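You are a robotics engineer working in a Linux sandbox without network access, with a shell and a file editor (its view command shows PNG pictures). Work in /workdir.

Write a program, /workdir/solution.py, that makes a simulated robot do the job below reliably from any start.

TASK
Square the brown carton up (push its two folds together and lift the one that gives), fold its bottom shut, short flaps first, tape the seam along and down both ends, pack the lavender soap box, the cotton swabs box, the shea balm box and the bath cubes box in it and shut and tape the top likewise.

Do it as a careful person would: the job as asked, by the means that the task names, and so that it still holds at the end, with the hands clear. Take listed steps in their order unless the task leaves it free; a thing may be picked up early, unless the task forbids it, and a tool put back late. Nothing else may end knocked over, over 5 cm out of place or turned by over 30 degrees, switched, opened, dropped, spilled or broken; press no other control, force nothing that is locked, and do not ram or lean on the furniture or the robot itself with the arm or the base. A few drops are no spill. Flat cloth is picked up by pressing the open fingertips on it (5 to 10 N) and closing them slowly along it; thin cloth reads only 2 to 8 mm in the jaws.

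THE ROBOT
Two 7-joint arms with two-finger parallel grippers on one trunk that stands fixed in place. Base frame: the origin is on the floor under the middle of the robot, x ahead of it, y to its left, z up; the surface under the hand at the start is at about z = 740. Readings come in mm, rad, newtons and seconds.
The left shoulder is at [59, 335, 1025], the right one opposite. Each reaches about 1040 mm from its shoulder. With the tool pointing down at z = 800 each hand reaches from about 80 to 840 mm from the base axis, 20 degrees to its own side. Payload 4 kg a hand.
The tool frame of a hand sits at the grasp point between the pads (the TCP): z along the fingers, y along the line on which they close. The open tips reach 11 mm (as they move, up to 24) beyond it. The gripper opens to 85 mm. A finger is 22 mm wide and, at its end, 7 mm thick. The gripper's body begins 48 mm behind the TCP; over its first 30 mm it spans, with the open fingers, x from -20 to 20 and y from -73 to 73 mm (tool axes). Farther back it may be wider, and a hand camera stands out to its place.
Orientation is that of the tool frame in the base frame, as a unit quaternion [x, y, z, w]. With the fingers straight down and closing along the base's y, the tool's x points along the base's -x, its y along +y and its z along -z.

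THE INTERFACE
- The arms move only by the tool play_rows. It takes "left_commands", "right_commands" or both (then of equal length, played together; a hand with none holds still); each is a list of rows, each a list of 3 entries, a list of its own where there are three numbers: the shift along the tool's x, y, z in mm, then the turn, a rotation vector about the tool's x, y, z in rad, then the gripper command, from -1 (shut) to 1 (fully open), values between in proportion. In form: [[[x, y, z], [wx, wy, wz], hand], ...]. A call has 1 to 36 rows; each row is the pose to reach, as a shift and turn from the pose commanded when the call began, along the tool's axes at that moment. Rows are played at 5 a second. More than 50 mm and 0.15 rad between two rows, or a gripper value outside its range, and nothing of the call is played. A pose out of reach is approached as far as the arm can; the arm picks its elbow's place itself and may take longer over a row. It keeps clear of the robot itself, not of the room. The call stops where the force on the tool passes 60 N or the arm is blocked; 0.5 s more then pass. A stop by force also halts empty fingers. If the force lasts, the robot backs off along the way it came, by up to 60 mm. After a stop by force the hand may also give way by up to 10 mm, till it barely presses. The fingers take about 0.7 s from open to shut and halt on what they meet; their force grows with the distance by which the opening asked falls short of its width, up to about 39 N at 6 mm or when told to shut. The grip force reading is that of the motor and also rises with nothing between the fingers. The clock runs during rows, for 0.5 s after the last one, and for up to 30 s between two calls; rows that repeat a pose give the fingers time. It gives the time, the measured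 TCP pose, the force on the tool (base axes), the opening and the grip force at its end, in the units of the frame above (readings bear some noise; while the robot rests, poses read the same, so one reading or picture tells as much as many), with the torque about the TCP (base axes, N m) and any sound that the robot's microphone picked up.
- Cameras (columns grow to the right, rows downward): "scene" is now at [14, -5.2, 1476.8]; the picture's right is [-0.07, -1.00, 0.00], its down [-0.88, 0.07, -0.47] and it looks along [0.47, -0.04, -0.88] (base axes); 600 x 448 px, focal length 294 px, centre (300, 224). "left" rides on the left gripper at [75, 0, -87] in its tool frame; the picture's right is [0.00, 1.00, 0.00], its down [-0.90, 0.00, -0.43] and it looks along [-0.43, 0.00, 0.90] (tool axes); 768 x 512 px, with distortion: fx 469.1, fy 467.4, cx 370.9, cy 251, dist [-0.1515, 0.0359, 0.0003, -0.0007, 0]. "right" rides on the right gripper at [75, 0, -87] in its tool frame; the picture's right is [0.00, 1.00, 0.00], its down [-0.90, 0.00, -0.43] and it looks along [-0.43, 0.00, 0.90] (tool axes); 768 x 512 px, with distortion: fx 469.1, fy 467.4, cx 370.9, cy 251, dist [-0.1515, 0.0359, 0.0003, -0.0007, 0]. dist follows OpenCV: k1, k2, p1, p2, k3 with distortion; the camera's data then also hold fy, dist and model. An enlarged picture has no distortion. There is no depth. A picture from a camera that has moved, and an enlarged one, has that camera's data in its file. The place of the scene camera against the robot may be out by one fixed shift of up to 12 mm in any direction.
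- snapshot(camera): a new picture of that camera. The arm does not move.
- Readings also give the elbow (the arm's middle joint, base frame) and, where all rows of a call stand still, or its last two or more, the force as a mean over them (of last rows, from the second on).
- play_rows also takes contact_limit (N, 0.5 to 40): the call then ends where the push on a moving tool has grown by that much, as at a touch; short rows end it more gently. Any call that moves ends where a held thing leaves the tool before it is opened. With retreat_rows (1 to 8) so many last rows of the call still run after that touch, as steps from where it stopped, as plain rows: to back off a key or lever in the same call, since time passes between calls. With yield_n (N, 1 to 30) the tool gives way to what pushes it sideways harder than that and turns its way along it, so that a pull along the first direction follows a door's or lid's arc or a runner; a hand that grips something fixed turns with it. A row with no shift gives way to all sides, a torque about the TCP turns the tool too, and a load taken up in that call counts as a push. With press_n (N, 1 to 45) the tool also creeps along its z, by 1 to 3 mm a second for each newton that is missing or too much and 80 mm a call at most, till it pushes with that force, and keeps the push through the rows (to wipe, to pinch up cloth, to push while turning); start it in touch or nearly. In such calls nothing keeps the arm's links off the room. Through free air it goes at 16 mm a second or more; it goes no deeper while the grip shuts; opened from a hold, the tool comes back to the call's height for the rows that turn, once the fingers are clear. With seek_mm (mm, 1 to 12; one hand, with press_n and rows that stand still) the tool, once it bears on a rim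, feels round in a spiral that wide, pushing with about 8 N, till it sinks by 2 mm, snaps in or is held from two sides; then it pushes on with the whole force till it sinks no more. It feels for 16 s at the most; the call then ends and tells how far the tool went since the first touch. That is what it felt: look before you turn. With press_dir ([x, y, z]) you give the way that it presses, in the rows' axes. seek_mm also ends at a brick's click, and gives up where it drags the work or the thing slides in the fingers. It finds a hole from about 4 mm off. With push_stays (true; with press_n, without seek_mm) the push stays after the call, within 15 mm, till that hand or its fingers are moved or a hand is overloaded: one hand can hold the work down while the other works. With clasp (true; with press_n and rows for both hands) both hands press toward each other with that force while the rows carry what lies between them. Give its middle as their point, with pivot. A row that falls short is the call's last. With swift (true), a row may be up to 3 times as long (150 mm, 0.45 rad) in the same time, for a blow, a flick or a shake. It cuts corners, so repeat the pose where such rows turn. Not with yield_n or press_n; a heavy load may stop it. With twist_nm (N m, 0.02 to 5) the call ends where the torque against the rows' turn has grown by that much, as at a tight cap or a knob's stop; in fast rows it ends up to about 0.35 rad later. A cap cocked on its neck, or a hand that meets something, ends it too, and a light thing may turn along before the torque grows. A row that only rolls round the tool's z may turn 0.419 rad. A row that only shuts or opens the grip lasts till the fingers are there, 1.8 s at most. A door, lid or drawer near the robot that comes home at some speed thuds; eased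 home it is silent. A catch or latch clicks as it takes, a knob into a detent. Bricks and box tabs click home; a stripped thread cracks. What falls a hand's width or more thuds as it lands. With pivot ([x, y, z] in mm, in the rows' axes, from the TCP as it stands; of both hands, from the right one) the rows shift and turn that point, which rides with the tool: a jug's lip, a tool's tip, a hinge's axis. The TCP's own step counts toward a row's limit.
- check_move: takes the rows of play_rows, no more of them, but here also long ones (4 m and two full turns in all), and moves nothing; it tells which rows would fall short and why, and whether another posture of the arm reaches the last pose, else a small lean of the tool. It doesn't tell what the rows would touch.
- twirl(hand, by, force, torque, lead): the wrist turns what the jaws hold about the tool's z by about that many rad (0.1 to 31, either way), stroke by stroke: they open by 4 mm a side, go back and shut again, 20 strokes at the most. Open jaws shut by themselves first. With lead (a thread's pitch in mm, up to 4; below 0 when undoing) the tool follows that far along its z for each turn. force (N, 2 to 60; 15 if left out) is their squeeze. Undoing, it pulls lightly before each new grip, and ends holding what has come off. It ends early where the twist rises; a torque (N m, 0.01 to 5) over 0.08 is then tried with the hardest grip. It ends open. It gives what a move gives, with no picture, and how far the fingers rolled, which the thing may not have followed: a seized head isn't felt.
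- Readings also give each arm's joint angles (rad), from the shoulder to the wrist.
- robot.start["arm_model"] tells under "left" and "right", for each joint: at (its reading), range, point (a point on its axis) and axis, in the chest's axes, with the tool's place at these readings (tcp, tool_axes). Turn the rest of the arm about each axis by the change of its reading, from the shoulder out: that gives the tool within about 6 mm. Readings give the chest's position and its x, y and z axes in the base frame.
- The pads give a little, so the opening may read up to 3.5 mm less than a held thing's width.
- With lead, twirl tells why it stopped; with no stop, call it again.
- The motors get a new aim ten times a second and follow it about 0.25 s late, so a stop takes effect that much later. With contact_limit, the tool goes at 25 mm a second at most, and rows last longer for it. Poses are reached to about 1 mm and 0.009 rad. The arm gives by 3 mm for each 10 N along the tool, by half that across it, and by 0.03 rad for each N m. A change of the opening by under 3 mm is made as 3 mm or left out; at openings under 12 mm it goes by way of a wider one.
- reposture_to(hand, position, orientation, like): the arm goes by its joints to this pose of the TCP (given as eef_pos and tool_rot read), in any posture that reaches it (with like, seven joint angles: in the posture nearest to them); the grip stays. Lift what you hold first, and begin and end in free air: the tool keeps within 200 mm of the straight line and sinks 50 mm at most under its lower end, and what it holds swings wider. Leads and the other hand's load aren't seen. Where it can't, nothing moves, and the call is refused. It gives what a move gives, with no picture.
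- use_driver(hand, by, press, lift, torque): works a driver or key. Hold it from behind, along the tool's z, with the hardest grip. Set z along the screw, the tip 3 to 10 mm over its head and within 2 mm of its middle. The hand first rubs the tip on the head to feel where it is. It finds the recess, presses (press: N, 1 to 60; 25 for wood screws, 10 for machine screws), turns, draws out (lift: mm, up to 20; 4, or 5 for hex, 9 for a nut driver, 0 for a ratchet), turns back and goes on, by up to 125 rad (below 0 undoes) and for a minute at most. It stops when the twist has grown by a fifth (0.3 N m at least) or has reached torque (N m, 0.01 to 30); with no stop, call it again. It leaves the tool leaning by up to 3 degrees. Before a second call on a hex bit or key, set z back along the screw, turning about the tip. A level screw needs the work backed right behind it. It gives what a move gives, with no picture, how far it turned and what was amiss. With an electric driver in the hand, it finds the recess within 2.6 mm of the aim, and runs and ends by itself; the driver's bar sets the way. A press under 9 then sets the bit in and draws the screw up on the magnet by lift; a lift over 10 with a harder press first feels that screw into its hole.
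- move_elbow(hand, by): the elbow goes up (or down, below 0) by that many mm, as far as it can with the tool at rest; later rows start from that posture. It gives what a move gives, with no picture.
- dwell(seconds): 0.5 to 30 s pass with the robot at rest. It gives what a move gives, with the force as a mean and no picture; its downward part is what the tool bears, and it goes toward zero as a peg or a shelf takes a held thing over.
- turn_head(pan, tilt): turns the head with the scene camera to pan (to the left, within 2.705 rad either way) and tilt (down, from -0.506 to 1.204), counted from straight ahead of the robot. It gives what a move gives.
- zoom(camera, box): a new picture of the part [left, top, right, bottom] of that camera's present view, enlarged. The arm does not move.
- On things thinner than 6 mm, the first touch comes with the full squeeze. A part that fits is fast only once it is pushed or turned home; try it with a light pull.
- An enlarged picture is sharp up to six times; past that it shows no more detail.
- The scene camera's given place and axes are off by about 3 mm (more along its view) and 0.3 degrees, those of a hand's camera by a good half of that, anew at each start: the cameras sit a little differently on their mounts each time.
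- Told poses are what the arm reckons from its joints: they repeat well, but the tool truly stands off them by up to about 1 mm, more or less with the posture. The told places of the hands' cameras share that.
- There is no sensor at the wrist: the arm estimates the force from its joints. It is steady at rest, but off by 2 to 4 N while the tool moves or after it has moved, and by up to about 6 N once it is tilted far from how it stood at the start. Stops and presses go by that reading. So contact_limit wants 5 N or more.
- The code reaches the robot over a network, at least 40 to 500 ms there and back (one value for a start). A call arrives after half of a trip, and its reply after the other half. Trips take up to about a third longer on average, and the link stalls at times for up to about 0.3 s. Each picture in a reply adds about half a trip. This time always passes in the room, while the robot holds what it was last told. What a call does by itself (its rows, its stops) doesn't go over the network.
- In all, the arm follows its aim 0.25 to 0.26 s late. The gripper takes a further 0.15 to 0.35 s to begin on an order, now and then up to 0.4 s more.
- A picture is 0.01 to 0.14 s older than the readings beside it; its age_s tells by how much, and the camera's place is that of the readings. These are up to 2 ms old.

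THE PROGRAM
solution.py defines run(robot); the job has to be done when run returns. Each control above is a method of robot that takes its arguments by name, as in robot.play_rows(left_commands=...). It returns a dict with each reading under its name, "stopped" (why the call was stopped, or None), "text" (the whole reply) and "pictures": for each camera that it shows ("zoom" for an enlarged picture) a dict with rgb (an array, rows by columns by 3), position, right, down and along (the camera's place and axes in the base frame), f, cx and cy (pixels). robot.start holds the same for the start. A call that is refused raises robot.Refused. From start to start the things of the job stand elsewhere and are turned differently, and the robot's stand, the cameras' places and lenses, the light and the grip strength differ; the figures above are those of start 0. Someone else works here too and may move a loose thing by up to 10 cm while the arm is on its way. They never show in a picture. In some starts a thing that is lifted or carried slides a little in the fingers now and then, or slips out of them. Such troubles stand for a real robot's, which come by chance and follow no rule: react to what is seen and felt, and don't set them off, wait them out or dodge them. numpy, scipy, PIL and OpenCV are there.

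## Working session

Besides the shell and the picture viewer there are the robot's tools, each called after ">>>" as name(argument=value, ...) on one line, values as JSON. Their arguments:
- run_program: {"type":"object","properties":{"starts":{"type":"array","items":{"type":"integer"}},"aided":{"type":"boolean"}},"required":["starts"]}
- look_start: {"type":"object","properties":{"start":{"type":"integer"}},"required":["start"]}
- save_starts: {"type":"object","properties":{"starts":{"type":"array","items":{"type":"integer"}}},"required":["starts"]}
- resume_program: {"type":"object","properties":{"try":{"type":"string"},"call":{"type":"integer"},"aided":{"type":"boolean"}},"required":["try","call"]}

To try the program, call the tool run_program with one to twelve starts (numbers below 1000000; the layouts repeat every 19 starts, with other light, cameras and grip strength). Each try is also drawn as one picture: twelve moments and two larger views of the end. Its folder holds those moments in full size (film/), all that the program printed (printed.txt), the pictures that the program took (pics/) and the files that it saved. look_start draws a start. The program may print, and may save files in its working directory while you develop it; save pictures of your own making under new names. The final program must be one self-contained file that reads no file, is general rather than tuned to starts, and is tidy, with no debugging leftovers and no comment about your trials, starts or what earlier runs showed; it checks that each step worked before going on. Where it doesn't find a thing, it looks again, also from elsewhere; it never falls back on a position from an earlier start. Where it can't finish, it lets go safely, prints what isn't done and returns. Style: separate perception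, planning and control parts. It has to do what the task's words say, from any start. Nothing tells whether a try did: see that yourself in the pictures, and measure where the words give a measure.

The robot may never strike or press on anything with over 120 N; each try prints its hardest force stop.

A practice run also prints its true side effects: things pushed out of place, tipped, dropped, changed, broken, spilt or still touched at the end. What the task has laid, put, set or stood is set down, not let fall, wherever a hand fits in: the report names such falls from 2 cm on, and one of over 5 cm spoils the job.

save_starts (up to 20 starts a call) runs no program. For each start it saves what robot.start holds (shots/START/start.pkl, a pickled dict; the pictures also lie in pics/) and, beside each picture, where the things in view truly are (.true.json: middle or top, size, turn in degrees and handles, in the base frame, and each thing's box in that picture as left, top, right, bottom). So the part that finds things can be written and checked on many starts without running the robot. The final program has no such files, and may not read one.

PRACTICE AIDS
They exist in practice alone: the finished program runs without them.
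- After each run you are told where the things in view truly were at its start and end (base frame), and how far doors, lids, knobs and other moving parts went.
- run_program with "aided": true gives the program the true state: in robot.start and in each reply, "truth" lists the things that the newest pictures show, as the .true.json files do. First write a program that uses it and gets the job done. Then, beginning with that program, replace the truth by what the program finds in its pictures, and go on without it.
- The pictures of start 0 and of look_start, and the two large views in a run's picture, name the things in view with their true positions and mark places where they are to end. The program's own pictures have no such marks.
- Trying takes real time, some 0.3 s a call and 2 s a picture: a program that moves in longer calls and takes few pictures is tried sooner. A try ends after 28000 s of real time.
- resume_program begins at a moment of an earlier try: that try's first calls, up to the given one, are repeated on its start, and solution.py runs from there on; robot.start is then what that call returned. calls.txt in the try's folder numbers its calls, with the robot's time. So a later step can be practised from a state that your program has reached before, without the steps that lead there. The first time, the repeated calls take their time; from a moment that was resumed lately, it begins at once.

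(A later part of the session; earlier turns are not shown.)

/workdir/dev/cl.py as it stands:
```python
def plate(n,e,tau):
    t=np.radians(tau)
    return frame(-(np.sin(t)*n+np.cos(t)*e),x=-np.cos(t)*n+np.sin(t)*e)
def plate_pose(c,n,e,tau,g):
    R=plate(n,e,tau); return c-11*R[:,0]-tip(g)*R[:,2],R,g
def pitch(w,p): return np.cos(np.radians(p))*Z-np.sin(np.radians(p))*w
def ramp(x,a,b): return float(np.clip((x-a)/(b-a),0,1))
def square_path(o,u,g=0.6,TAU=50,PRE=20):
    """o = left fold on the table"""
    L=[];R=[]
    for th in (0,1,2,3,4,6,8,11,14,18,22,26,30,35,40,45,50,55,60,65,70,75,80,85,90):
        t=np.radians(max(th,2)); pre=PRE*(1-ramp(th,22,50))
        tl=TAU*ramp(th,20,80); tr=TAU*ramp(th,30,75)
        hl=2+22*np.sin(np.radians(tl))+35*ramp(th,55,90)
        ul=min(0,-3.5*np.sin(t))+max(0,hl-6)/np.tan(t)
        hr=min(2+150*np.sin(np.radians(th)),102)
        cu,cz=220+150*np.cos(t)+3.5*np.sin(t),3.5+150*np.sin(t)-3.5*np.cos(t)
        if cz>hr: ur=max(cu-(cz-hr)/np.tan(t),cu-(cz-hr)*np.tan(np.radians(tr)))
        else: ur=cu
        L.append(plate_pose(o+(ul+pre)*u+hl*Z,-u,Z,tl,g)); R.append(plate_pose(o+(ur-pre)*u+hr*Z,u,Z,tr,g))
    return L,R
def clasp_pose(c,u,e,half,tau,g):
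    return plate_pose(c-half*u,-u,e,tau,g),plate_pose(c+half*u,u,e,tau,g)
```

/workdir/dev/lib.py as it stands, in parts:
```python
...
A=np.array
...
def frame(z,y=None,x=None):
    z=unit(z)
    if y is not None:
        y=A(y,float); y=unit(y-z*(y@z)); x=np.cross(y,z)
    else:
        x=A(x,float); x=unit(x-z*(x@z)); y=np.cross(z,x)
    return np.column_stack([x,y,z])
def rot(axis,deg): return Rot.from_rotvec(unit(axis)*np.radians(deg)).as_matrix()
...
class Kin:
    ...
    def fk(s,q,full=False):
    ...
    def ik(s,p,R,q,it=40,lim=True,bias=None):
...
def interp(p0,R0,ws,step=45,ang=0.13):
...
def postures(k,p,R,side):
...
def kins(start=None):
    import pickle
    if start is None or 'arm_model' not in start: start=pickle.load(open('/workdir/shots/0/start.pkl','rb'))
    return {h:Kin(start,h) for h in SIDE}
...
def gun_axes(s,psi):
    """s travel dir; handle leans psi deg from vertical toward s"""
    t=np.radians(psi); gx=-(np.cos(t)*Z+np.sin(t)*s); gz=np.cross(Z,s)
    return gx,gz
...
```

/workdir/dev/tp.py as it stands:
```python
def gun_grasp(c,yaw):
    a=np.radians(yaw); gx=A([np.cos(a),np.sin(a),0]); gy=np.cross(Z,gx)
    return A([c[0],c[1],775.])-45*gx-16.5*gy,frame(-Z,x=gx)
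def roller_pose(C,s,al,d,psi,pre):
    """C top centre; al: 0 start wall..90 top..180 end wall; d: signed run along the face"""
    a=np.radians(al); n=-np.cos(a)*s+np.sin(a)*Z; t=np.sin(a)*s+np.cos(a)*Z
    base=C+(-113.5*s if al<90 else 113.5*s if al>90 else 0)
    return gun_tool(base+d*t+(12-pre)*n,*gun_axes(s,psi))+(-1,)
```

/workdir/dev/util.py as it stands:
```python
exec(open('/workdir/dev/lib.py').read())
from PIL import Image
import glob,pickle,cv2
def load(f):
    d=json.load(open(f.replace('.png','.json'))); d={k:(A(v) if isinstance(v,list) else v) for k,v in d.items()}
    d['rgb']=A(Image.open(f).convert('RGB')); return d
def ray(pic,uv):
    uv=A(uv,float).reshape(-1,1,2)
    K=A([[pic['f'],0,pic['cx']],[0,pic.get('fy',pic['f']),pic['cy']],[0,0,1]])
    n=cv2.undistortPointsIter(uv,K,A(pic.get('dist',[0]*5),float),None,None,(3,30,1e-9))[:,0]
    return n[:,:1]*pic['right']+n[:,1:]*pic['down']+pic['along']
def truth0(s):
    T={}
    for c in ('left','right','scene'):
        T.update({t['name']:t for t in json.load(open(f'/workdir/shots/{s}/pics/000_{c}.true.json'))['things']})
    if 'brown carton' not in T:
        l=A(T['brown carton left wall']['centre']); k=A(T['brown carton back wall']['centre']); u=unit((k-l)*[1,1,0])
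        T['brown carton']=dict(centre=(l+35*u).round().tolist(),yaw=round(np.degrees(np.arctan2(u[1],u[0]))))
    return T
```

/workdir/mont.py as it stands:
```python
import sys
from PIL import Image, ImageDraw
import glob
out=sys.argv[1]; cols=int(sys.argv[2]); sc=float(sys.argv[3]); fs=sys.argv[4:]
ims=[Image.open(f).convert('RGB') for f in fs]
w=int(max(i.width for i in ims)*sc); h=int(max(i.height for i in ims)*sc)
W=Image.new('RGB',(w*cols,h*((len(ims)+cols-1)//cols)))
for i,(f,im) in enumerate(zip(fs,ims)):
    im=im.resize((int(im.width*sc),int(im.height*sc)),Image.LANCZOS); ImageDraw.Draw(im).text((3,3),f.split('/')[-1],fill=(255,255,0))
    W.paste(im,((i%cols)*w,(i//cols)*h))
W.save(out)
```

>>> resume_program(try="runs/038_start0", call=85, aided=true)

```text
start 0: the program ran to its end; ended at 243 s after 17 calls; force stops 0; side effects: wp gun is still touched; picture: runs/040_start0/film.png
truly, at the start (base frame, mm): brown carton middle [529.0, -145.0, 742.0], turned -95.0 degrees; lavender soap box middle [592.0, 80.0, 761.0], turned 34.0 degrees; brown carton inside top [484.0, -141.0, 818.0], turned -95.0 degrees; cotton swabs box middle [592.0, 238.0, 764.0], turned 34.0 degrees; shea balm box middle [666.0, 131.0, 764.0], turned 34.0 degrees; bath cubes box middle [518.0, 187.0, 762.0], turned 34.0 degrees; grey goods tray middle [592.0, 159.0, 746.0], turned 34.0 degrees; brown carton left wall middle [532.0, -110.0, 748.0], turned to 2.0 degrees (shut 90.0, open 0.0); brown carton back wall middle [515.0, -294.0, 751.0], turned to 178.0 degrees (shut 90.0, open 0.0); brown carton front bottom flap middle [440.0, -136.0, 742.0], turned to 0.0 degrees (shut 90.0, open 0.0); brown carton left bottom flap middle [448.0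, -102.0, 748.0], turned to 0.0 degrees (shut 90.0, open 0.0); brown carton back bottom flap middle [426.0, -286.0, 751.0], turned to 0.0 degrees (shut 90.0, open 0.0); brown carton front top flap middle [617.0, -153.0, 742.0], turned to 0.0 degrees (shut 90.0, open 0.0); brown carton left top flap middle [617.0, -118.0, 748.0], turned to 0.0 degrees (shut 90.0, open 0.0); brown carton back top flap middle [603.0, -303.0, 751.0], turned to 0.0 degrees (shut 90.0, open 0.0); carton leaflet middle [877.0, -251.0, 873.0], turned -92.0 degrees
truly, at the end (base frame, mm): brown carton middle [438.0, -353.0, 866.0], turned 0.0 degrees; lavender soap box middle [592.0, 80.0, 761.0], turned 34.0 degrees; brown carton inside top [437.0, -276.0, 911.0], turned 0.0 degrees; cotton swabs box middle [592.0, 238.0, 764.0], turned 34.0 degrees; shea balm box middle [666.0, 131.0, 764.0], turned 34.0 degrees; bath cubes box middle [518.0, 187.0, 762.0], turned 34.0 degrees; red tape gun middle [231.0, -386.0, 1119.0], turned -3.0 degrees; brown carton back wall middle [443.0, -199.0, 866.0], turned to 92.6 degrees (shut 90.0, open 0.0); brown carton back bottom flap middle [444.0, -237.0, 917.0], turned to 90.3 degrees (shut 90.0, open 0.0); brown carton right bottom flap middle [514.0, -274.0, 913.0], turned to 90.0 degrees (shut 90.0, open 0.0); brown carton left bottom flap middle [367.0, -278.0, 913.0], turned to 90.0 degrees (shut 90.0, open 0.0); brown carton back top flap middle [443.0, -200.0, 778.0], turned to 1.0 degrees (shut 90.0, open 0.0); brown carton front bottom flap middle [437.0, -314.0, 917.0], turned to 90.3 degrees (shut 90.0, open 0.0); brown carton left wall middle [329.0, -276.0, 866.0], turned to 87.4 degrees (shut 90.0, open 0.0); brown carton right wall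 middle [552.0, -275.0, 866.0], turned to 87.4 degrees (shut 90.0, open 0.0); grey goods tray middle [592.0, 159.0, 746.0], turned 34.0 degrees
truly, parts that move: brown carton left wall turns from 90 (shut) to 0 (open) degrees: 2 at the start, 2 to 87.4 on the way, 87.4 at the end; brown carton back wall turns from 90 (shut) to 0 (open) degrees: 178 at the start, 92.6 to 178 on the way, 92.6 at the end; brown carton front bottom flap turns from 90 (shut) to 0 (open) degrees: 0 at the start, 0 to 90.3 on the way, 90.3 at the end; brown carton left bottom flap turns from 90 (shut) to 0 (open) degrees: 0 at the start, 0 to 90 on the way, 90 at the end; brown carton back bottom flap turns from 90 (shut) to 0 (open) degrees: 0 at the start, 0 to 90.3 on the way, 90.3 at the end; brown carton front top flap turns from 90 (shut) to 0 (open) degrees: 0 at the start, 0 to 0 on the way, 0 at the end; brown carton left top flap turns from 90 (shut) to 0 (open) degrees: 0 at the start, 0 to 0 on the way, -0 at the end; brown carton back top flap turns from 90 (shut) to 0 (open) degrees: 0 at the start, 0 to 2.2 on the way, 1 at the end
state restored 204.7_385.8_-269.8.pkl [ 204.8  385.8 -269.6]
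[press] 206.4 |r 485,-269,1118 e -1.0,0.6,3.9 F -0.3,-1.4,4.4 op 22.0 38.5
[hold2] 215.1 |l 442,-211,937 e 1.0,-1.8,9.9 F -2.5,3.4,15.1 op 73.5 3.8 |r 486,-269,1117 e -0.9,0.6,3.7 F 0.0,-0.8,5.7 op 22.0 38.8
[0] 218.1 |r 407,-269,1117 e 0.2,1.2,3.1 F 2.4,-0.6,6.7 op 22.0 39.0
['heard: rip, rip']
[110] 221.9 |r 296,-269,1117 e -0.5,0.9,3.2 F 1.3,-0.3,6.0 op 22.0 38.5
['heard: rip, rip']
[corner] 225.0 |r 172,-269,1042 e -2.5,0.8,0.1 F -2.8,0.4,-2.5 op 22.0 38.9
['heard: rip']
[down] 229.1 |l 441,-212,937 e 0.9,-2.5,9.8 F -2.3,1.7,14.9 op 73.1 4.0 |r 173,-269,982 e -1.4,0.8,-0.5 F -2.4,-0.9,-3.4 op 22.0 38.7
['heard: rip']
[52] 231.2 |r 192,-270,1001 e -1.1,0.1,-0.3 F -2.5,0.6,-4.7 op 22.0 38.9
[]
[46] 233.0 |r 208,-270,1014 e -0.7,-0.1,-0.2 F -1.7,-0.1,-5.1 op 22.0 38.6
[]
[42] 234.6 |r 218,-270,1021 e -1.2,-0.1,-0.2 F -3.4,-0.6,-4.9 op 22.0 38.8
['heard: snap']
[off] 237.2 |r 189,-270,1061 e -0.4,0.0,-0.3 F 1.0,-0.6,-5.0 op 22.0 38.9
[]
[off] 240.9 |r 188,-390,1141 e -0.8,0.0,-0.3 F 1.2,-0.5,-5.7 op 22.0 38.6
[]
     BBF=90 FBF=90 LBF=90 RBF=90 BTF=1 LTF=0 BW=92 LW=87 [[438.0, -353.0, 866.0], 0.0, 90]
```

View /workdir/v/a.png

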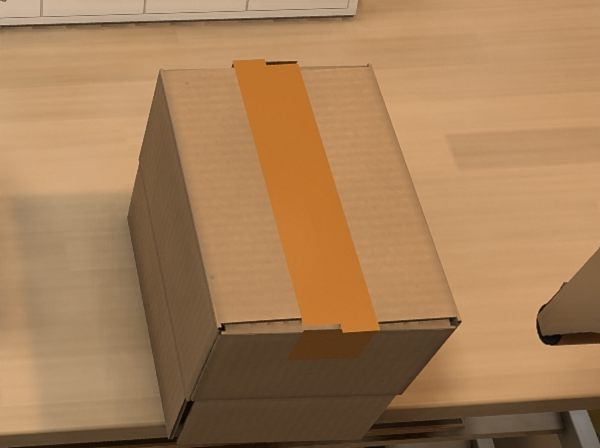

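```bash
cd /workdir
tail -3 runs/040_start0/calls.txt
```

```text
100 242.6 s play_rows
101 242.7 s snapshot
102 242.9 s zoom
```

```bash
cd /workdir
cat > dev/t.py <<'E'
exec(open('/workdir/dev/util.py').read()); exec(open('/workdir/dev/cl.py').read()); exec(open('/workdir/dev/tp.py').read())
from multiprocessing import Pool
np.set_printoptions(precision=2)
K=kins()['right']
def gpG(roller,gx,gz,beta,gxo=-45):
    gy=np.cross(gz,gx); G=np.column_stack([gx,gy,gz]); b=np.radians(beta)
    return roller+G@(A([gxo,-16.5,5])-A([142.5,-48.5,0])),frame(-gz*np.cos(b)+gx*np.sin(b),x=gx*np.cos(b)+gz*np.sin(b))
def gp(roller,s,psi,beta): return gpG(roller,*gun_axes(s,psi),beta)
def job(a,verbose=False):
    az,beta,cx,cy,top,ps=a
    s=rot(Z,az)@X; C=A([cx,cy,top])
    ws=[gp(C-s*145+Z*80,s,ps[0],beta),gp(C-s*145-Z*55,s,ps[0],beta),gp(C-s*125+Z*12,s,ps[0],beta),gp(C-s*110+Z*12,s,ps[1],beta),gp(C+s*115+Z*12,s,ps[1],beta),gp(C+s*125,s,ps[2],beta),gp(C+s*125-Z*80,s,ps[2],beta),gp(C+s*125-Z*80,s,36,beta),gp(C+s*160+Z*50,s,36,beta)]
    best=(-9,)
    for q in postures(K,*ws[0],-1):
        if q[1]<0.1: continue
        m=9; Q=[]; E=[]
        for p,R in interp(*ws[0],ws[1:],step=60,ang=0.2):
            q,e,er=K.ik(p,R,q,it=8)
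            if e>1 or er>0.01: m=-1; break
            m=min(m,np.minimum(q-K.lo,K.hi-q).min()); Q.append(q); E.append(K.fk(q,True)[2][3])
        if m>0:
            E=A(E)
            if E[:,2].min()<1050: continue
            if m>best[0]: best=(m,A(Q),E)
    if verbose and best[0]>0: print(best[1][::3],best[2][::3].round())
    return best[0]
if __name__=='__main__':
    for top in (920,848):
      for az in (135,120,105,90):
        J=[(az,be,cx,cy,top,(0,20,54)) for be in (30,45) for cx,cy in ((400,-120),(400,-200),(440,-160),(480,-120),(480,-200))]
        with Pool(2) as P: r=P.map(job,J)
        print(top,az,' | '.join(' '.join('%5.2f'%v if v>0 else '    -' for v in r[i:i+5]) for i in (0,5)),flush=True)
    job((120,45,440,-160,848,(0,20,54)),True)
E
time python3 dev/t.py
```

```text
920 135  0.08     -     -  0.07     - |  0.32  0.10  0.21  0.32  0.10
920 120  0.11     -  0.13  0.23  0.14 |  0.35  0.29  0.38  0.49  0.37
920 105     -  0.03  0.06  0.13  0.18 |  0.20  0.25  0.30  0.37  0.41
920 90     -     -     -  0.00  0.01 |  0.12  0.12  0.03  0.26  0.26
848 135     -     -     -     -     - |  0.15     -  0.10  0.23     -
848 120     -     -     -  0.07     - |  0.17  0.09  0.19  0.23  0.23
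848 105     -     -     -     -  0.00 |  0.03  0.09  0.14  0.23  0.25
848 90     -     -     -     -     - |     -     -     -  0.09  0.10
[[-1.36  0.89 -1.93  2.02 -2.07 -0.79 -0.37]
 [-1.34  0.86 -1.76  2.16 -1.91 -0.59 -0.5 ]
 [-1.46  0.32 -1.99  2.33 -1.68 -0.46 -0.99]
 [-1.33  0.04 -2.37  2.26 -1.91 -0.66 -1.29]
 [-1.21 -0.49 -2.55  2.   -2.12 -0.93 -1.3 ]
 [-1.2  -0.87 -2.62  1.89 -2.17 -0.95 -1.39]
 [-1.21 -0.48 -2.52  2.06 -2.1  -0.8  -1.41]] [[ 115. -650. 1294.]
 [ 120. -640. 1304.]
 [  60. -456. 1427.]
 [  47. -347. 1446.]
 [ -28. -148. 1394.]
 [ -72.  -36. 1295.]
 [ -26. -151. 1396.]]
real	0m11.122s
user	0m16.291s
sys	0m0.298s
```

```bash
cd /workdir && ls dev && wc -l dev/*.py && cat mk.sh last.sh
```

```text
cl.py
e1.py
e10.py
e11.py
e12.py
e13.py
e14.py
e15.py
e16.py
e17.py
e18.py
e19.py
e2.py
e20.py
e3.py
e4.py
e5.py
e6.py
e7.py
e8.py
e9.py
fl.py
lay.py
lib.py
short.py
sq.py
state
t.py
tp.py
util.py
vee.py
   23 dev/cl.py
    9 dev/e1.py
   18 dev/e10.py
   10 dev/e11.py
   11 dev/e12.py
   21 dev/e13.py
   16 dev/e14.py
   20 dev/e15.py
   21 dev/e16.py
   17 dev/e17.py
   33 dev/e18.py
   14 dev/e19.py
   23 dev/e2.py
   20 dev/e20.py
   21 dev/e3.py
   16 dev/e4.py
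   13 dev/e5.py
   17 dev/e6.py
   43 dev/e7.py
   25 dev/e8.py
   32 dev/e9.py
   18 dev/fl.py
   24 dev/lay.py
  242 dev/lib.py
    0 dev/short.py
   14 dev/sq.py
   33 dev/t.py
    8 dev/tp.py
   19 dev/util.py
    7 dev/vee.py
  788 total
#!/bin/bash
cd /workdir; cat dev/lib.py "$@" > solution.py
#!/bin/bash
# show printed output and montage of pictures of the last run: last.sh cols scale
cd /workdir; R=$(ls -d runs/* | sort | tail -1); echo $R
F=$(ls $R/pics/*.png | grep -v "/000_"); [ -n "$F" ] && python3 mont.py v/a.png ${1:-3} ${2:-0.8} $F
tail -1 $R/calls.txt
```

```bash
cd /workdir && cat dev/lib.py
```

```text
import numpy as np, json
from scipy.spatial.transform import Rotation as Rot, Slerp
np.set_printoptions(precision=1, suppress=True, linewidth=200)
A=np.array
def unit(v):
    v=A(v,float); return v/np.linalg.norm(v)
def frame(z,y=None,x=None):
    z=unit(z)
    if y is not None:
        y=A(y,float); y=unit(y-z*(y@z)); x=np.cross(y,z)
    else:
        x=A(x,float); x=unit(x-z*(x@z)); y=np.cross(z,x)
    return np.column_stack([x,y,z])
def rot(axis,deg): return Rot.from_rotvec(unit(axis)*np.radians(deg)).as_matrix()
Z=A([0,0,1.]); X=A([1.,0,0]); Y=A([0,1.,0])
DOWN=frame(-Z,y=Y)
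class Bot:
    def __init__(s,robot):
        s.r=robot; s.last=robot.start; s.p={}; s.R={}; s.g={}
        for h in ('left','right'):
            s.sync(h); s.g[h]=s.last[h+'_opening']/42.5-1
        s.n=0; s.mem={}
        import pickle,os
        if s.last['time_s']>0:
            import glob
            me=A([float(v) for v in s.key()[19:-4].split('_')])
            fs=[f for f in glob.glob('/workdir/dev/state/*.pkl') if np.all(np.abs(A([float(v) for v in f[19:-4].split('_')])-me)<[3,1.5,1.5])]
            f=min(fs,key=lambda f:(round(abs(float(f[19:].split('_')[0])-me[0]),1),-os.path.getmtime(f)))
            s.p,s.R,s.g,s.mem=pickle.load(open(f,'rb')); print('state restored',f[19:],me)
    def key(s): return '/workdir/dev/state/%s_%s_%s.pkl'%(s.last['time_s'],s.last['left_eef_pos'][0],s.last['right_eef_pos'][1])
    def keep(s):
        import pickle
        pickle.dump((s.p,s.R,s.g,s.mem),open(s.key(),'wb'))
    def meas(s,h): return A(s.last[h+'_eef_pos'],float),Rot.from_quat(s.last[h+'_tool_rot']).as_matrix()
    def sync(s,h): s.p[h],s.R[h]=s.meas(h)
    def F(s,h): return A(s.last[h+'_ft_force'])
    def rows(s,h,poses):
        p0,R0=s.p[h],s.R[h]
        return [[(R0.T@(p-p0)).tolist(),Rot.from_matrix(R0.T@R).as_rotvec().tolist(),float(np.clip(g,-1,1))] for p,R,g in poses]
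    def play(s,paths,**kw):
        n=max(len(v) for v in paths.values())
        for i in range(0,n,36):
            a={h+'_commands':s.rows(h,v[i:i+36]) for h,v in paths.items()}
            s.last=s.r.play_rows(**a,**kw); s.n+=1
            for h,v in paths.items(): s.p[h],s.R[h],s.g[h]=v[i:i+36][-1]
            short=[l for l in s.last['text'].split('\n') if 'out of reach' in l]
            if short:
                print('SHORT',short)
                for h in paths:
                    if any(l.startswith(h) for l in short): s.sync(h)
            if s.last['stopped'] or kw.get('press_n') or kw.get('yield_n'):
                for h in ('left','right'): s.sync(h)
            if s.last['stopped']:
                print('STOP',s.last['stopped'][:300]); break
            if short: break
        s.keep()
        return s.last
    def go(s,left=None,right=None,step=45,ang=0.13,hold=0,**kw):
        """left/right: list of waypoints (p,R,g), None = keep"""
        W={h:(w if isinstance(w,list) else [w]) for h,w in (('left',left),('right',right)) if w is not None}
        m=max(len(w) for w in W.values())
        cur={h:(s.p[h],s.R[h],s.g[h]) for h in W}; paths={h:[] for h in W}
        for k in range(m):
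            tg={}; n=1
            for h in W:
                w=W[h][min(k,len(W[h])-1)]; w=tuple(w)+(None,)*(3-len(w))
                t=tuple(c if v is None else v for c,v in zip(cur[h],w)); t=(A(t[0],float),t[1],t[2]); tg[h]=t
                n=max(n,int(np.ceil(np.linalg.norm(t[0]-cur[h][0])/step-1e-6)),int(np.ceil(Rot.from_matrix(cur[h][1].T@t[1]).magnitude()/ang-1e-6)))
            for h in W:
                rv=Rot.from_matrix(cur[h][1].T@tg[h][1]).as_rotvec()
                for i in range(1,n+1):
                    f=i/n
                    paths[h].append((cur[h][0]+f*(tg[h][0]-cur[h][0]),cur[h][1]@Rot.from_rotvec(rv*f).as_matrix(),tg[h][2]))
                cur[h]=tg[h]
        for h in W: paths[h]+=[paths[h][-1]]*hold
        return s.play(paths,**kw)
    def st(s,tag='',hs='lr',q=False):
        L=s.last; o=f'[{tag}] {L["time_s"]}'
        for h in hs:
            h={'l':'left','r':'right'}[h]
            p,R=s.meas(h); re=np.degrees(Rot.from_matrix(s.R[h].T@R).magnitude())
            f=lambda v,d=1:','.join(f'{x:.{d}f}' for x in v)
            o+=f' |{h[0]} {f(p,0)} e {f(p-s.p[h])} F {f(s.F(h))}'+(f' re{re:.0f}' if re>1.5 else '')+(f' op {L[h+"_opening"]} {L[h+"_gripper_force"]}' if L[h+"_gripper_force"]>3 else '')+(f' q {f(L[h+"_joint angles"])}' if q else '')
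        print(o)
    def snap(s,cam):
        r=s.r.snapshot(camera=cam); s.note(r); return r['pictures'][cam]
    def zoom(s,cam,box):
        r=s.r.zoom(camera=cam,box=box); s.note(r); return r['pictures']['zoom']
    def note(s,r):
        s.T={t['name']:t for t in r.get('truth',[])}
def truth(r): return {t['name']:t for t in r.get('truth',[])}
def look_pose(target,dirn,dist,up):
    """tool pose so the hand camera looks along dirn at target; picture's up toward `up`"""
    Cl=np.column_stack([[0,1,0],[-0.9023,0,-0.4311],[-0.4311,0,0.9023]])
    al=unit(dirn); dn=-A(up,float); dn=unit(dn-al*(dn@al)); rt=np.cross(dn,al)
    R=np.column_stack([rt,dn,al])@Cl.T
    R=Rot.from_matrix(R).as_matrix()
    return A(target)-al*dist-R@A([75,0,-87.]),R
class Kin:
    def __init__(s,start,h):
        m=start['arm_model'][h]; s.c=A(start['chest position']); s.C=A(start['chest axes']).T
        s.at=A(m['at']); s.lo,s.hi=A(m['range']).T
        s.pt=A(m['point'])@s.C.T+s.c; s.ax=A([unit(a) for a in m['axis']])@s.C.T
        s.tcp=s.C@A(m['tcp'])+s.c; s.R0=Rot.from_matrix(s.C@A(m['tool_axes']).T).as_matrix()
    def fk(s,q,full=False):
        R=np.eye(3); t=np.zeros(3); P=[]; Ax=[]
        Rs=Rot.from_rotvec(s.ax*(A(q)-s.at)[:,None]).as_matrix()
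        for i in range(7):
            P.append(R@s.pt[i]+t); Ax.append(R@s.ax[i])
            t=t+R@(s.pt[i]-Rs[i]@s.pt[i]); R=R@Rs[i]
        p=R@s.tcp+t; Rt=R@s.R0
        if full: return p,Rt,A(P),A(Ax)
        return p,Rt
    def ik(s,p,R,q,it=40,lim=True,bias=None):
        q=A(q,float)
        for k in range(it):
            pc,Rc,P,Ax=s.fk(q,True)
            e=np.r_[(p-pc)/300,Rot.from_matrix(R@Rc.T).as_rotvec()]
            if np.linalg.norm(e)<1e-4 and (bias is None or k>it//2): break
            J=np.vstack([np.cross(Ax,pc-P).T/300,Ax.T])
            Ji=J.T@np.linalg.inv(J@J.T+1e-3*np.eye(6))
            dq=Ji@e
            if bias is not None and k<it//2: dq+=(np.eye(7)-Ji@J)@bias(q)
            dq*=min(1,0.4/max(1e-9,np.abs(dq).max()))
            q=q+dq
            if lim: q=np.clip(q,s.lo,s.hi)
        return q,np.linalg.norm(e[:3])*300,np.linalg.norm(e[3:])

def angles(b,cam='scene'):
    b.snap(cam)
    d={''.join(x[0] for x in n.split()[2:]).replace('ff','f').upper():int(t['now']) for n,t in b.T.items() if 'now' in t}
    print('    ',' '.join(f'{k}={v}' for k,v in sorted(d.items(),key=lambda kv:kv[0][1:]+kv[0])), [b.T['brown carton'][k] for k in ('centre','yaw','tilt')] if 'brown carton' in b.T else None)
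def tip(g): return 11+13.5*np.sqrt(max(0,1-((g+1)/2)**2))
def interp(p0,R0,ws,step=45,ang=0.13):
    out=[]
    for w in ws:
        p1,R1=A(w[0],float),(R0 if len(w)<2 or w[1] is None else w[1])
        rv=Rot.from_matrix(R0.T@R1).as_rotvec()
        n=max(1,int(np.ceil(np.linalg.norm(p1-p0)/step)),int(np.ceil(np.linalg.norm(rv)/ang)))
        out+=[(p0+(p1-p0)*i/n,R0@Rot.from_rotvec(rv*i/n).as_matrix()) for i in range(1,n+1)]
        p0,R0=p1,R1
    return out
def qcost(k,q,side):
    m=np.minimum(q-k.lo,k.hi-q)
    p,R,P,Ax=k.fk(q,True)
    sv=np.linalg.svd(np.vstack([np.cross(Ax,p-P).T/300,Ax.T]),compute_uv=False)[-1]
    c=np.sum(np.maximum(0,0.35-m)**2)*20+max(0,0.3-sv)**2*40
    c+=(max(0,1150-P[3][2])/200)**2+(max(0,150-side*P[3][1])/100)**2+(max(0,900-P[4][2])/60)**2
    c+=0.03*(q[2]+0.7)**2+0.01*q[4]**2+max(0,0.2-q[1])**2*8
    return c
def follow(k,q,path,side):
    worst=qcost(k,q,side)
    for p,R in path:
        q,e,er=k.ik(p,R,q,it=8)
        if e>1 or er>0.01: return None,1e3
        worst=max(worst,qcost(k,q,side))
    return q,worst
def postures(k,p,R,side):
    out=[]
    for q3 in (-1.6,-1.1,-0.6,-0.1,0.4):
        for q5,q6 in ((0.5,1.2),(-2.2,-1.2),(2.2,-1.2),(-1.,1.2),(1.8,1.2),(0,-1)):
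            for q7 in (-1.6,1.6):
                q,e,er=k.ik(p,R,[0,0.8,q3,1.5,q5,q6,q7],lim=False,it=30)
                q=(q+np.pi)%(2*np.pi)-np.pi
                if e<0.5 and er<0.005 and np.all(q>k.lo+0.03) and np.all(q<k.hi-0.03) and all(np.abs(q-o).max()>0.25 for o in out): out.append(q)
    return out
def best_posture(k,ws,side,qnow=None):
    p,R=A(ws[0][0],float),ws[0][1]; path=interp(p,R,ws[1:],step=60,ang=0.2)
    res=[]
    for q in sorted(postures(k,p,R,side),key=lambda q:qcost(k,q,side))[:14]:
        c=follow(k,q,path,side)[1]
        if qnow is not None: c+=0.005*np.sum((q-qnow)**2)
        res.append((c,q))
    return min(res,key=lambda t:t[0]) if res else (1e4,None)
SIDE={'left':1,'right':-1}
def kins(start=None):
    import pickle
    if start is None or 'arm_model' not in start: start=pickle.load(open('/workdir/shots/0/start.pkl','rb'))
    return {h:Kin(start,h) for h in SIDE}
def transit(b,h,ws,g=None):
    """go to ws[0] in a posture that suits the whole of ws"""
    if not hasattr(b,'K'): b.K=kins(b.r.start)
    k=b.K[h]; qn=A(b.last[h+'_joint angles'])
    c,q=best_posture(k,ws,SIDE[h],qn)
    c2=follow(k,qn,interp(b.p[h],b.R[h],ws),SIDE[h])[1]
    print('transit',h,round(c,2),round(c2,2),q)
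    if c>100: raise RuntimeError('no posture')
    if c2<c+0.5: return b.go(**{h:(ws[0][0],ws[0][1],g)})
    b.last=b.r.reposture_to(hand=h,position=A(ws[0][0],float).tolist(),orientation=Rot.from_matrix(ws[0][1]).as_quat().tolist(),like=q.tolist())
    if b.last['stopped']: print('STOP',b.last['stopped']); b.sync(h)
    else: b.p[h],b.R[h]=A(ws[0][0],float),ws[0][1]
    if g is not None: b.go(**{h:(b.p[h],None,g)})
def project(pic,P):
    d=A(P,float)-pic['position']; x=d@pic['right']/(d@pic['along']); y=d@pic['down']/(d@pic['along'])
    if pic.get('dist') is not None:
        k1,k2,p1,p2,k3=pic['dist']; r2=x*x+y*y; f=1+k1*r2+k2*r2*r2+k3*r2**3
        x,y=x*f+2*p1*x*y+p2*(r2+2*x*x),y*f+p1*(r2+2*y*y)+2*p2*x*y
    return np.stack([pic['cx']+pic['f']*x,pic['cy']+pic.get('fy',pic['f'])*y],-1)
def ortho(pic,o,ex,ey,xr,yr,res=1.0):
    import cv2
    xs=np.arange(xr[0],xr[1],res); ys=np.arange(yr[0],yr[1],res)
    P=A(o)+xs[None,:,None]*A(ex)+ys[:,None,None]*A(ey)
    uv=project(pic,P).astype(np.float32)
    return cv2.remap(pic['rgb'],uv[...,0]-0.5,uv[...,1]-0.5,cv2.INTER_LINEAR)
def grid(im,xr,yr,res,step=20):
    import cv2
    im=np.ascontiguousarray(im); g=im.copy()
    for x in range(int(np.ceil(xr[0]/step))*step,int(xr[1]),step):
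        c=int((x-xr[0])/res); cv2.line(g,(c,0),(c,im.shape[0]),(0,255,255),1)
    for y in range(int(np.ceil(yr[0]/step))*step,int(yr[1]),step):
        c=int((y-yr[0])/res); cv2.line(g,(0,c),(im.shape[1],c),(0,255,255),1)
    im=cv2.addWeighted(im,0.75,g,0.25,0)
    for x in range(int(np.ceil(xr[0]/step))*step,int(xr[1]),step): cv2.putText(im,str(x),(int((x-xr[0])/res)-8,10),0,0.33,(255,255,0))
    for y in range(int(np.ceil(yr[0]/step))*step,int(yr[1]),step): cv2.putText(im,str(y),(0,int((y-yr[0])/res)+3),0,0.33,(255,255,0))
    return im
def save(im,name):
    from PIL import Image
    Image.fromarray(im).save(name)
def zoom_at(b,P,half,cam='scene',pic=None):
    pic=pic or b.r.start['pictures'][cam]
    c=project(pic,P); r=half*pic['f']/((A(P)-pic['position'])@pic['along']); H,W=pic['rgb'].shape[:2]
    box=[int(max(0,c[0]-r*W/H)),int(max(0,c[1]-r)),int(min(W,c[0]+r*W/H)),int(min(H,c[1]+r))]
    return b.zoom(cam,box)

def gun_tool(roller,gx,gz,grip=(-45,-16.5,6),cam=1):
    """tool pose for roller centre, gun axes"""
    gy=np.cross(gz,gx); G=np.column_stack([gx,gy,gz])
    return A(roller)+G@(A(grip)-A([142.5,-48.5,0])),frame(-gz,x=cam*gx)
def gun_axes(s,psi):
    """s travel dir; handle leans psi deg from vertical toward s"""
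    t=np.radians(psi); gx=-(np.cos(t)*Z+np.sin(t)*s); gz=np.cross(Z,s)
    return gx,gz
def elbow_sim(k,q,dz):
    p,R=k.fk(q); z0=k.fk(q,True)[2][3][2]
    for i in range(300):
        pc,Rc,P,Ax=k.fk(q,True)
        if (P[3][2]-z0)*np.sign(dz)>=abs(dz): break
        n=np.linalg.svd(np.vstack([np.cross(Ax,pc-P).T/300,Ax.T]))[2][-1]
        d=(k.fk(q+0.01*n,True)[2][3][2]-P[3][2])
        q=k.ik(p,R,q+0.02*n*np.sign(d*dz))[0]
    return q
def heard(b): return [l for l in b.last['text'].split('\n') if l.startswith('heard')]
```

```bash
cd /workdir && for f in cl sq fl tp util; do echo "#### $f"; cat dev/$f.py; done
```

```text
#### cl
def plate(n,e,tau):
    t=np.radians(tau)
    return frame(-(np.sin(t)*n+np.cos(t)*e),x=-np.cos(t)*n+np.sin(t)*e)
def plate_pose(c,n,e,tau,g):
    R=plate(n,e,tau); return c-11*R[:,0]-tip(g)*R[:,2],R,g
def pitch(w,p): return np.cos(np.radians(p))*Z-np.sin(np.radians(p))*w
def ramp(x,a,b): return float(np.clip((x-a)/(b-a),0,1))
def square_path(o,u,g=0.6,TAU=50,PRE=20):
    """o = left fold on the table"""
    L=[];R=[]
    for th in (0,1,2,3,4,6,8,11,14,18,22,26,30,35,40,45,50,55,60,65,70,75,80,85,90):
        t=np.radians(max(th,2)); pre=PRE*(1-ramp(th,22,50))
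        tl=TAU*ramp(th,20,80); tr=TAU*ramp(th,30,75)
        hl=2+22*np.sin(np.radians(tl))+35*ramp(th,55,90)
        ul=min(0,-3.5*np.sin(t))+max(0,hl-6)/np.tan(t)
        hr=min(2+150*np.sin(np.radians(th)),102)
        cu,cz=220+150*np.cos(t)+3.5*np.sin(t),3.5+150*np.sin(t)-3.5*np.cos(t)
        if cz>hr: ur=max(cu-(cz-hr)/np.tan(t),cu-(cz-hr)*np.tan(np.radians(tr)))
        else: ur=cu
        L.append(plate_pose(o+(ul+pre)*u+hl*Z,-u,Z,tl,g)); R.append(plate_pose(o+(ur-pre)*u+hr*Z,u,Z,tr,g))
    return L,R
def clasp_pose(c,u,e,half,tau,g):
    return plate_pose(c-half*u,-u,e,tau,g),plate_pose(c+half*u,u,e,tau,g)
#### sq
def sq_right(o,u,th,pre=0,press=0,g=0.6,k=None):
    t=np.radians(th); w=np.cross(Z,u); d=42.5*(g+1)
    k1=ramp(th,45,62) if k is None else k; k2=ramp(th,60,82) if k is None else k
    tilt=np.radians(13*k1); psi=np.radians(55*k2); lean=np.radians(5*(1-k1))
    y=np.cos(tilt)*(-w*np.cos(psi)+u*np.sin(psi))-np.sin(tilt)*Z
    z=-Z+np.tan(lean)*u; z=unit(z-y*(z@y))
    R=frame(z,x=u*np.cos(psi)+w*np.sin(psi)-y*((u*np.cos(psi)+w*np.sin(psi))@y))
    top=7+150*np.sin(t); z2=max(2,top-11-press)
    cu,cz=220+150*np.cos(t),3.5+150*np.sin(t)
    u2=cu+3.5*np.sin(t)-(max(0,cz-z2)/np.tan(t) if th>80 else 0)
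    return o+(u2-pre)*u+z2*Z-d/2*w-d/2*y+11*R[:,0]-tip(g)*z,R,g
def sq_left(o,u,tau,pre=0,g=0.6):
    t=np.radians(tau); R=frame(np.sin(t)*u-np.cos(t)*Z,x=-u)
    return o+pre*u+(1.5+22*np.sin(t))*Z+11*R[:,0]-tip(g)*R[:,2],R,g
#### fl
def fold_pose(H,o,phi,t,g=-1,r=62,off=0):
    f=np.radians(phi); t_=np.radians(t)
    R=frame(-(np.sin(t_)*o+np.cos(t_)*Z),x=o)
    n=np.cos(f)*o+np.sin(f)*Z; d=-np.sin(f)*o+np.cos(f)*Z
    c=H+r*d+(3.5+off)*n+11*R[:,0] if phi<=90-t else H+(r-22)*d+(3.5+off)*n-11*R[:,0]
    return c-tip(g)*R[:,2],R,g
def roll_to(b,h,p,R,g,sign):
    """two waypoints that roll about the vertical by way of sign*90 degrees"""
    return [((b.p[h]+p)/2,rot(Z,90*sign)@b.R[h],g),(p,R,g)]
def centre(b):
    T=b.T
    return {k[13:]:v['centre'] for k,v in T.items() if k.endswith('wall')}
def edge_pose(H,o,phi,t,g=0,pre=0,lead=0):
    f=np.radians(phi); t_=np.radians(t)
    R=frame(-(np.sin(t_)*o+np.cos(t_)*Z),x=o)
    n=np.cos(f)*o+np.sin(f)*Z; d=-np.sin(f)*o+np.cos(f)*Z
    c=H+76*d+3.5*n+lead*R[:,0] if phi<=90-t else H+(65-lead)*d+3.5*n-11*R[:,0]
    return c-tip(g)*R[:,2]-pre*Z,R,g
#### tp
def gun_grasp(c,yaw):
    a=np.radians(yaw); gx=A([np.cos(a),np.sin(a),0]); gy=np.cross(Z,gx)
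    return A([c[0],c[1],775.])-45*gx-16.5*gy,frame(-Z,x=gx)
def roller_pose(C,s,al,d,psi,pre):
    """C top centre; al: 0 start wall..90 top..180 end wall; d: signed run along the face"""
    a=np.radians(al); n=-np.cos(a)*s+np.sin(a)*Z; t=np.sin(a)*s+np.cos(a)*Z
    base=C+(-113.5*s if al<90 else 113.5*s if al>90 else 0)
    return gun_tool(base+d*t+(12-pre)*n,*gun_axes(s,psi))+(-1,)
#### util
exec(open('/workdir/dev/lib.py').read())
from PIL import Image
import glob,pickle,cv2
def load(f):
    d=json.load(open(f.replace('.png','.json'))); d={k:(A(v) if isinstance(v,list) else v) for k,v in d.items()}
    d['rgb']=A(Image.open(f).convert('RGB')); return d
def ray(pic,uv):
    uv=A(uv,float).reshape(-1,1,2)
    K=A([[pic['f'],0,pic['cx']],[0,pic.get('fy',pic['f']),pic['cy']],[0,0,1]])
    n=cv2.undistortPointsIter(uv,K,A(pic.get('dist',[0]*5),float),None,None,(3,30,1e-9))[:,0]
    return n[:,:1]*pic['right']+n[:,1:]*pic['down']+pic['along']
def truth0(s):
    T={}
    for c in ('left','right','scene'):
        T.update({t['name']:t for t in json.load(open(f'/workdir/shots/{s}/pics/000_{c}.true.json'))['things']})
    if 'brown carton' not in T:
        l=A(T['brown carton left wall']['centre']); k=A(T['brown carton back wall']['centre']); u=unit((k-l)*[1,1,0])
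        T['brown carton']=dict(centre=(l+35*u).round().tolist(),yaw=round(np.degrees(np.arctan2(u[1],u[0]))))
    return T
```

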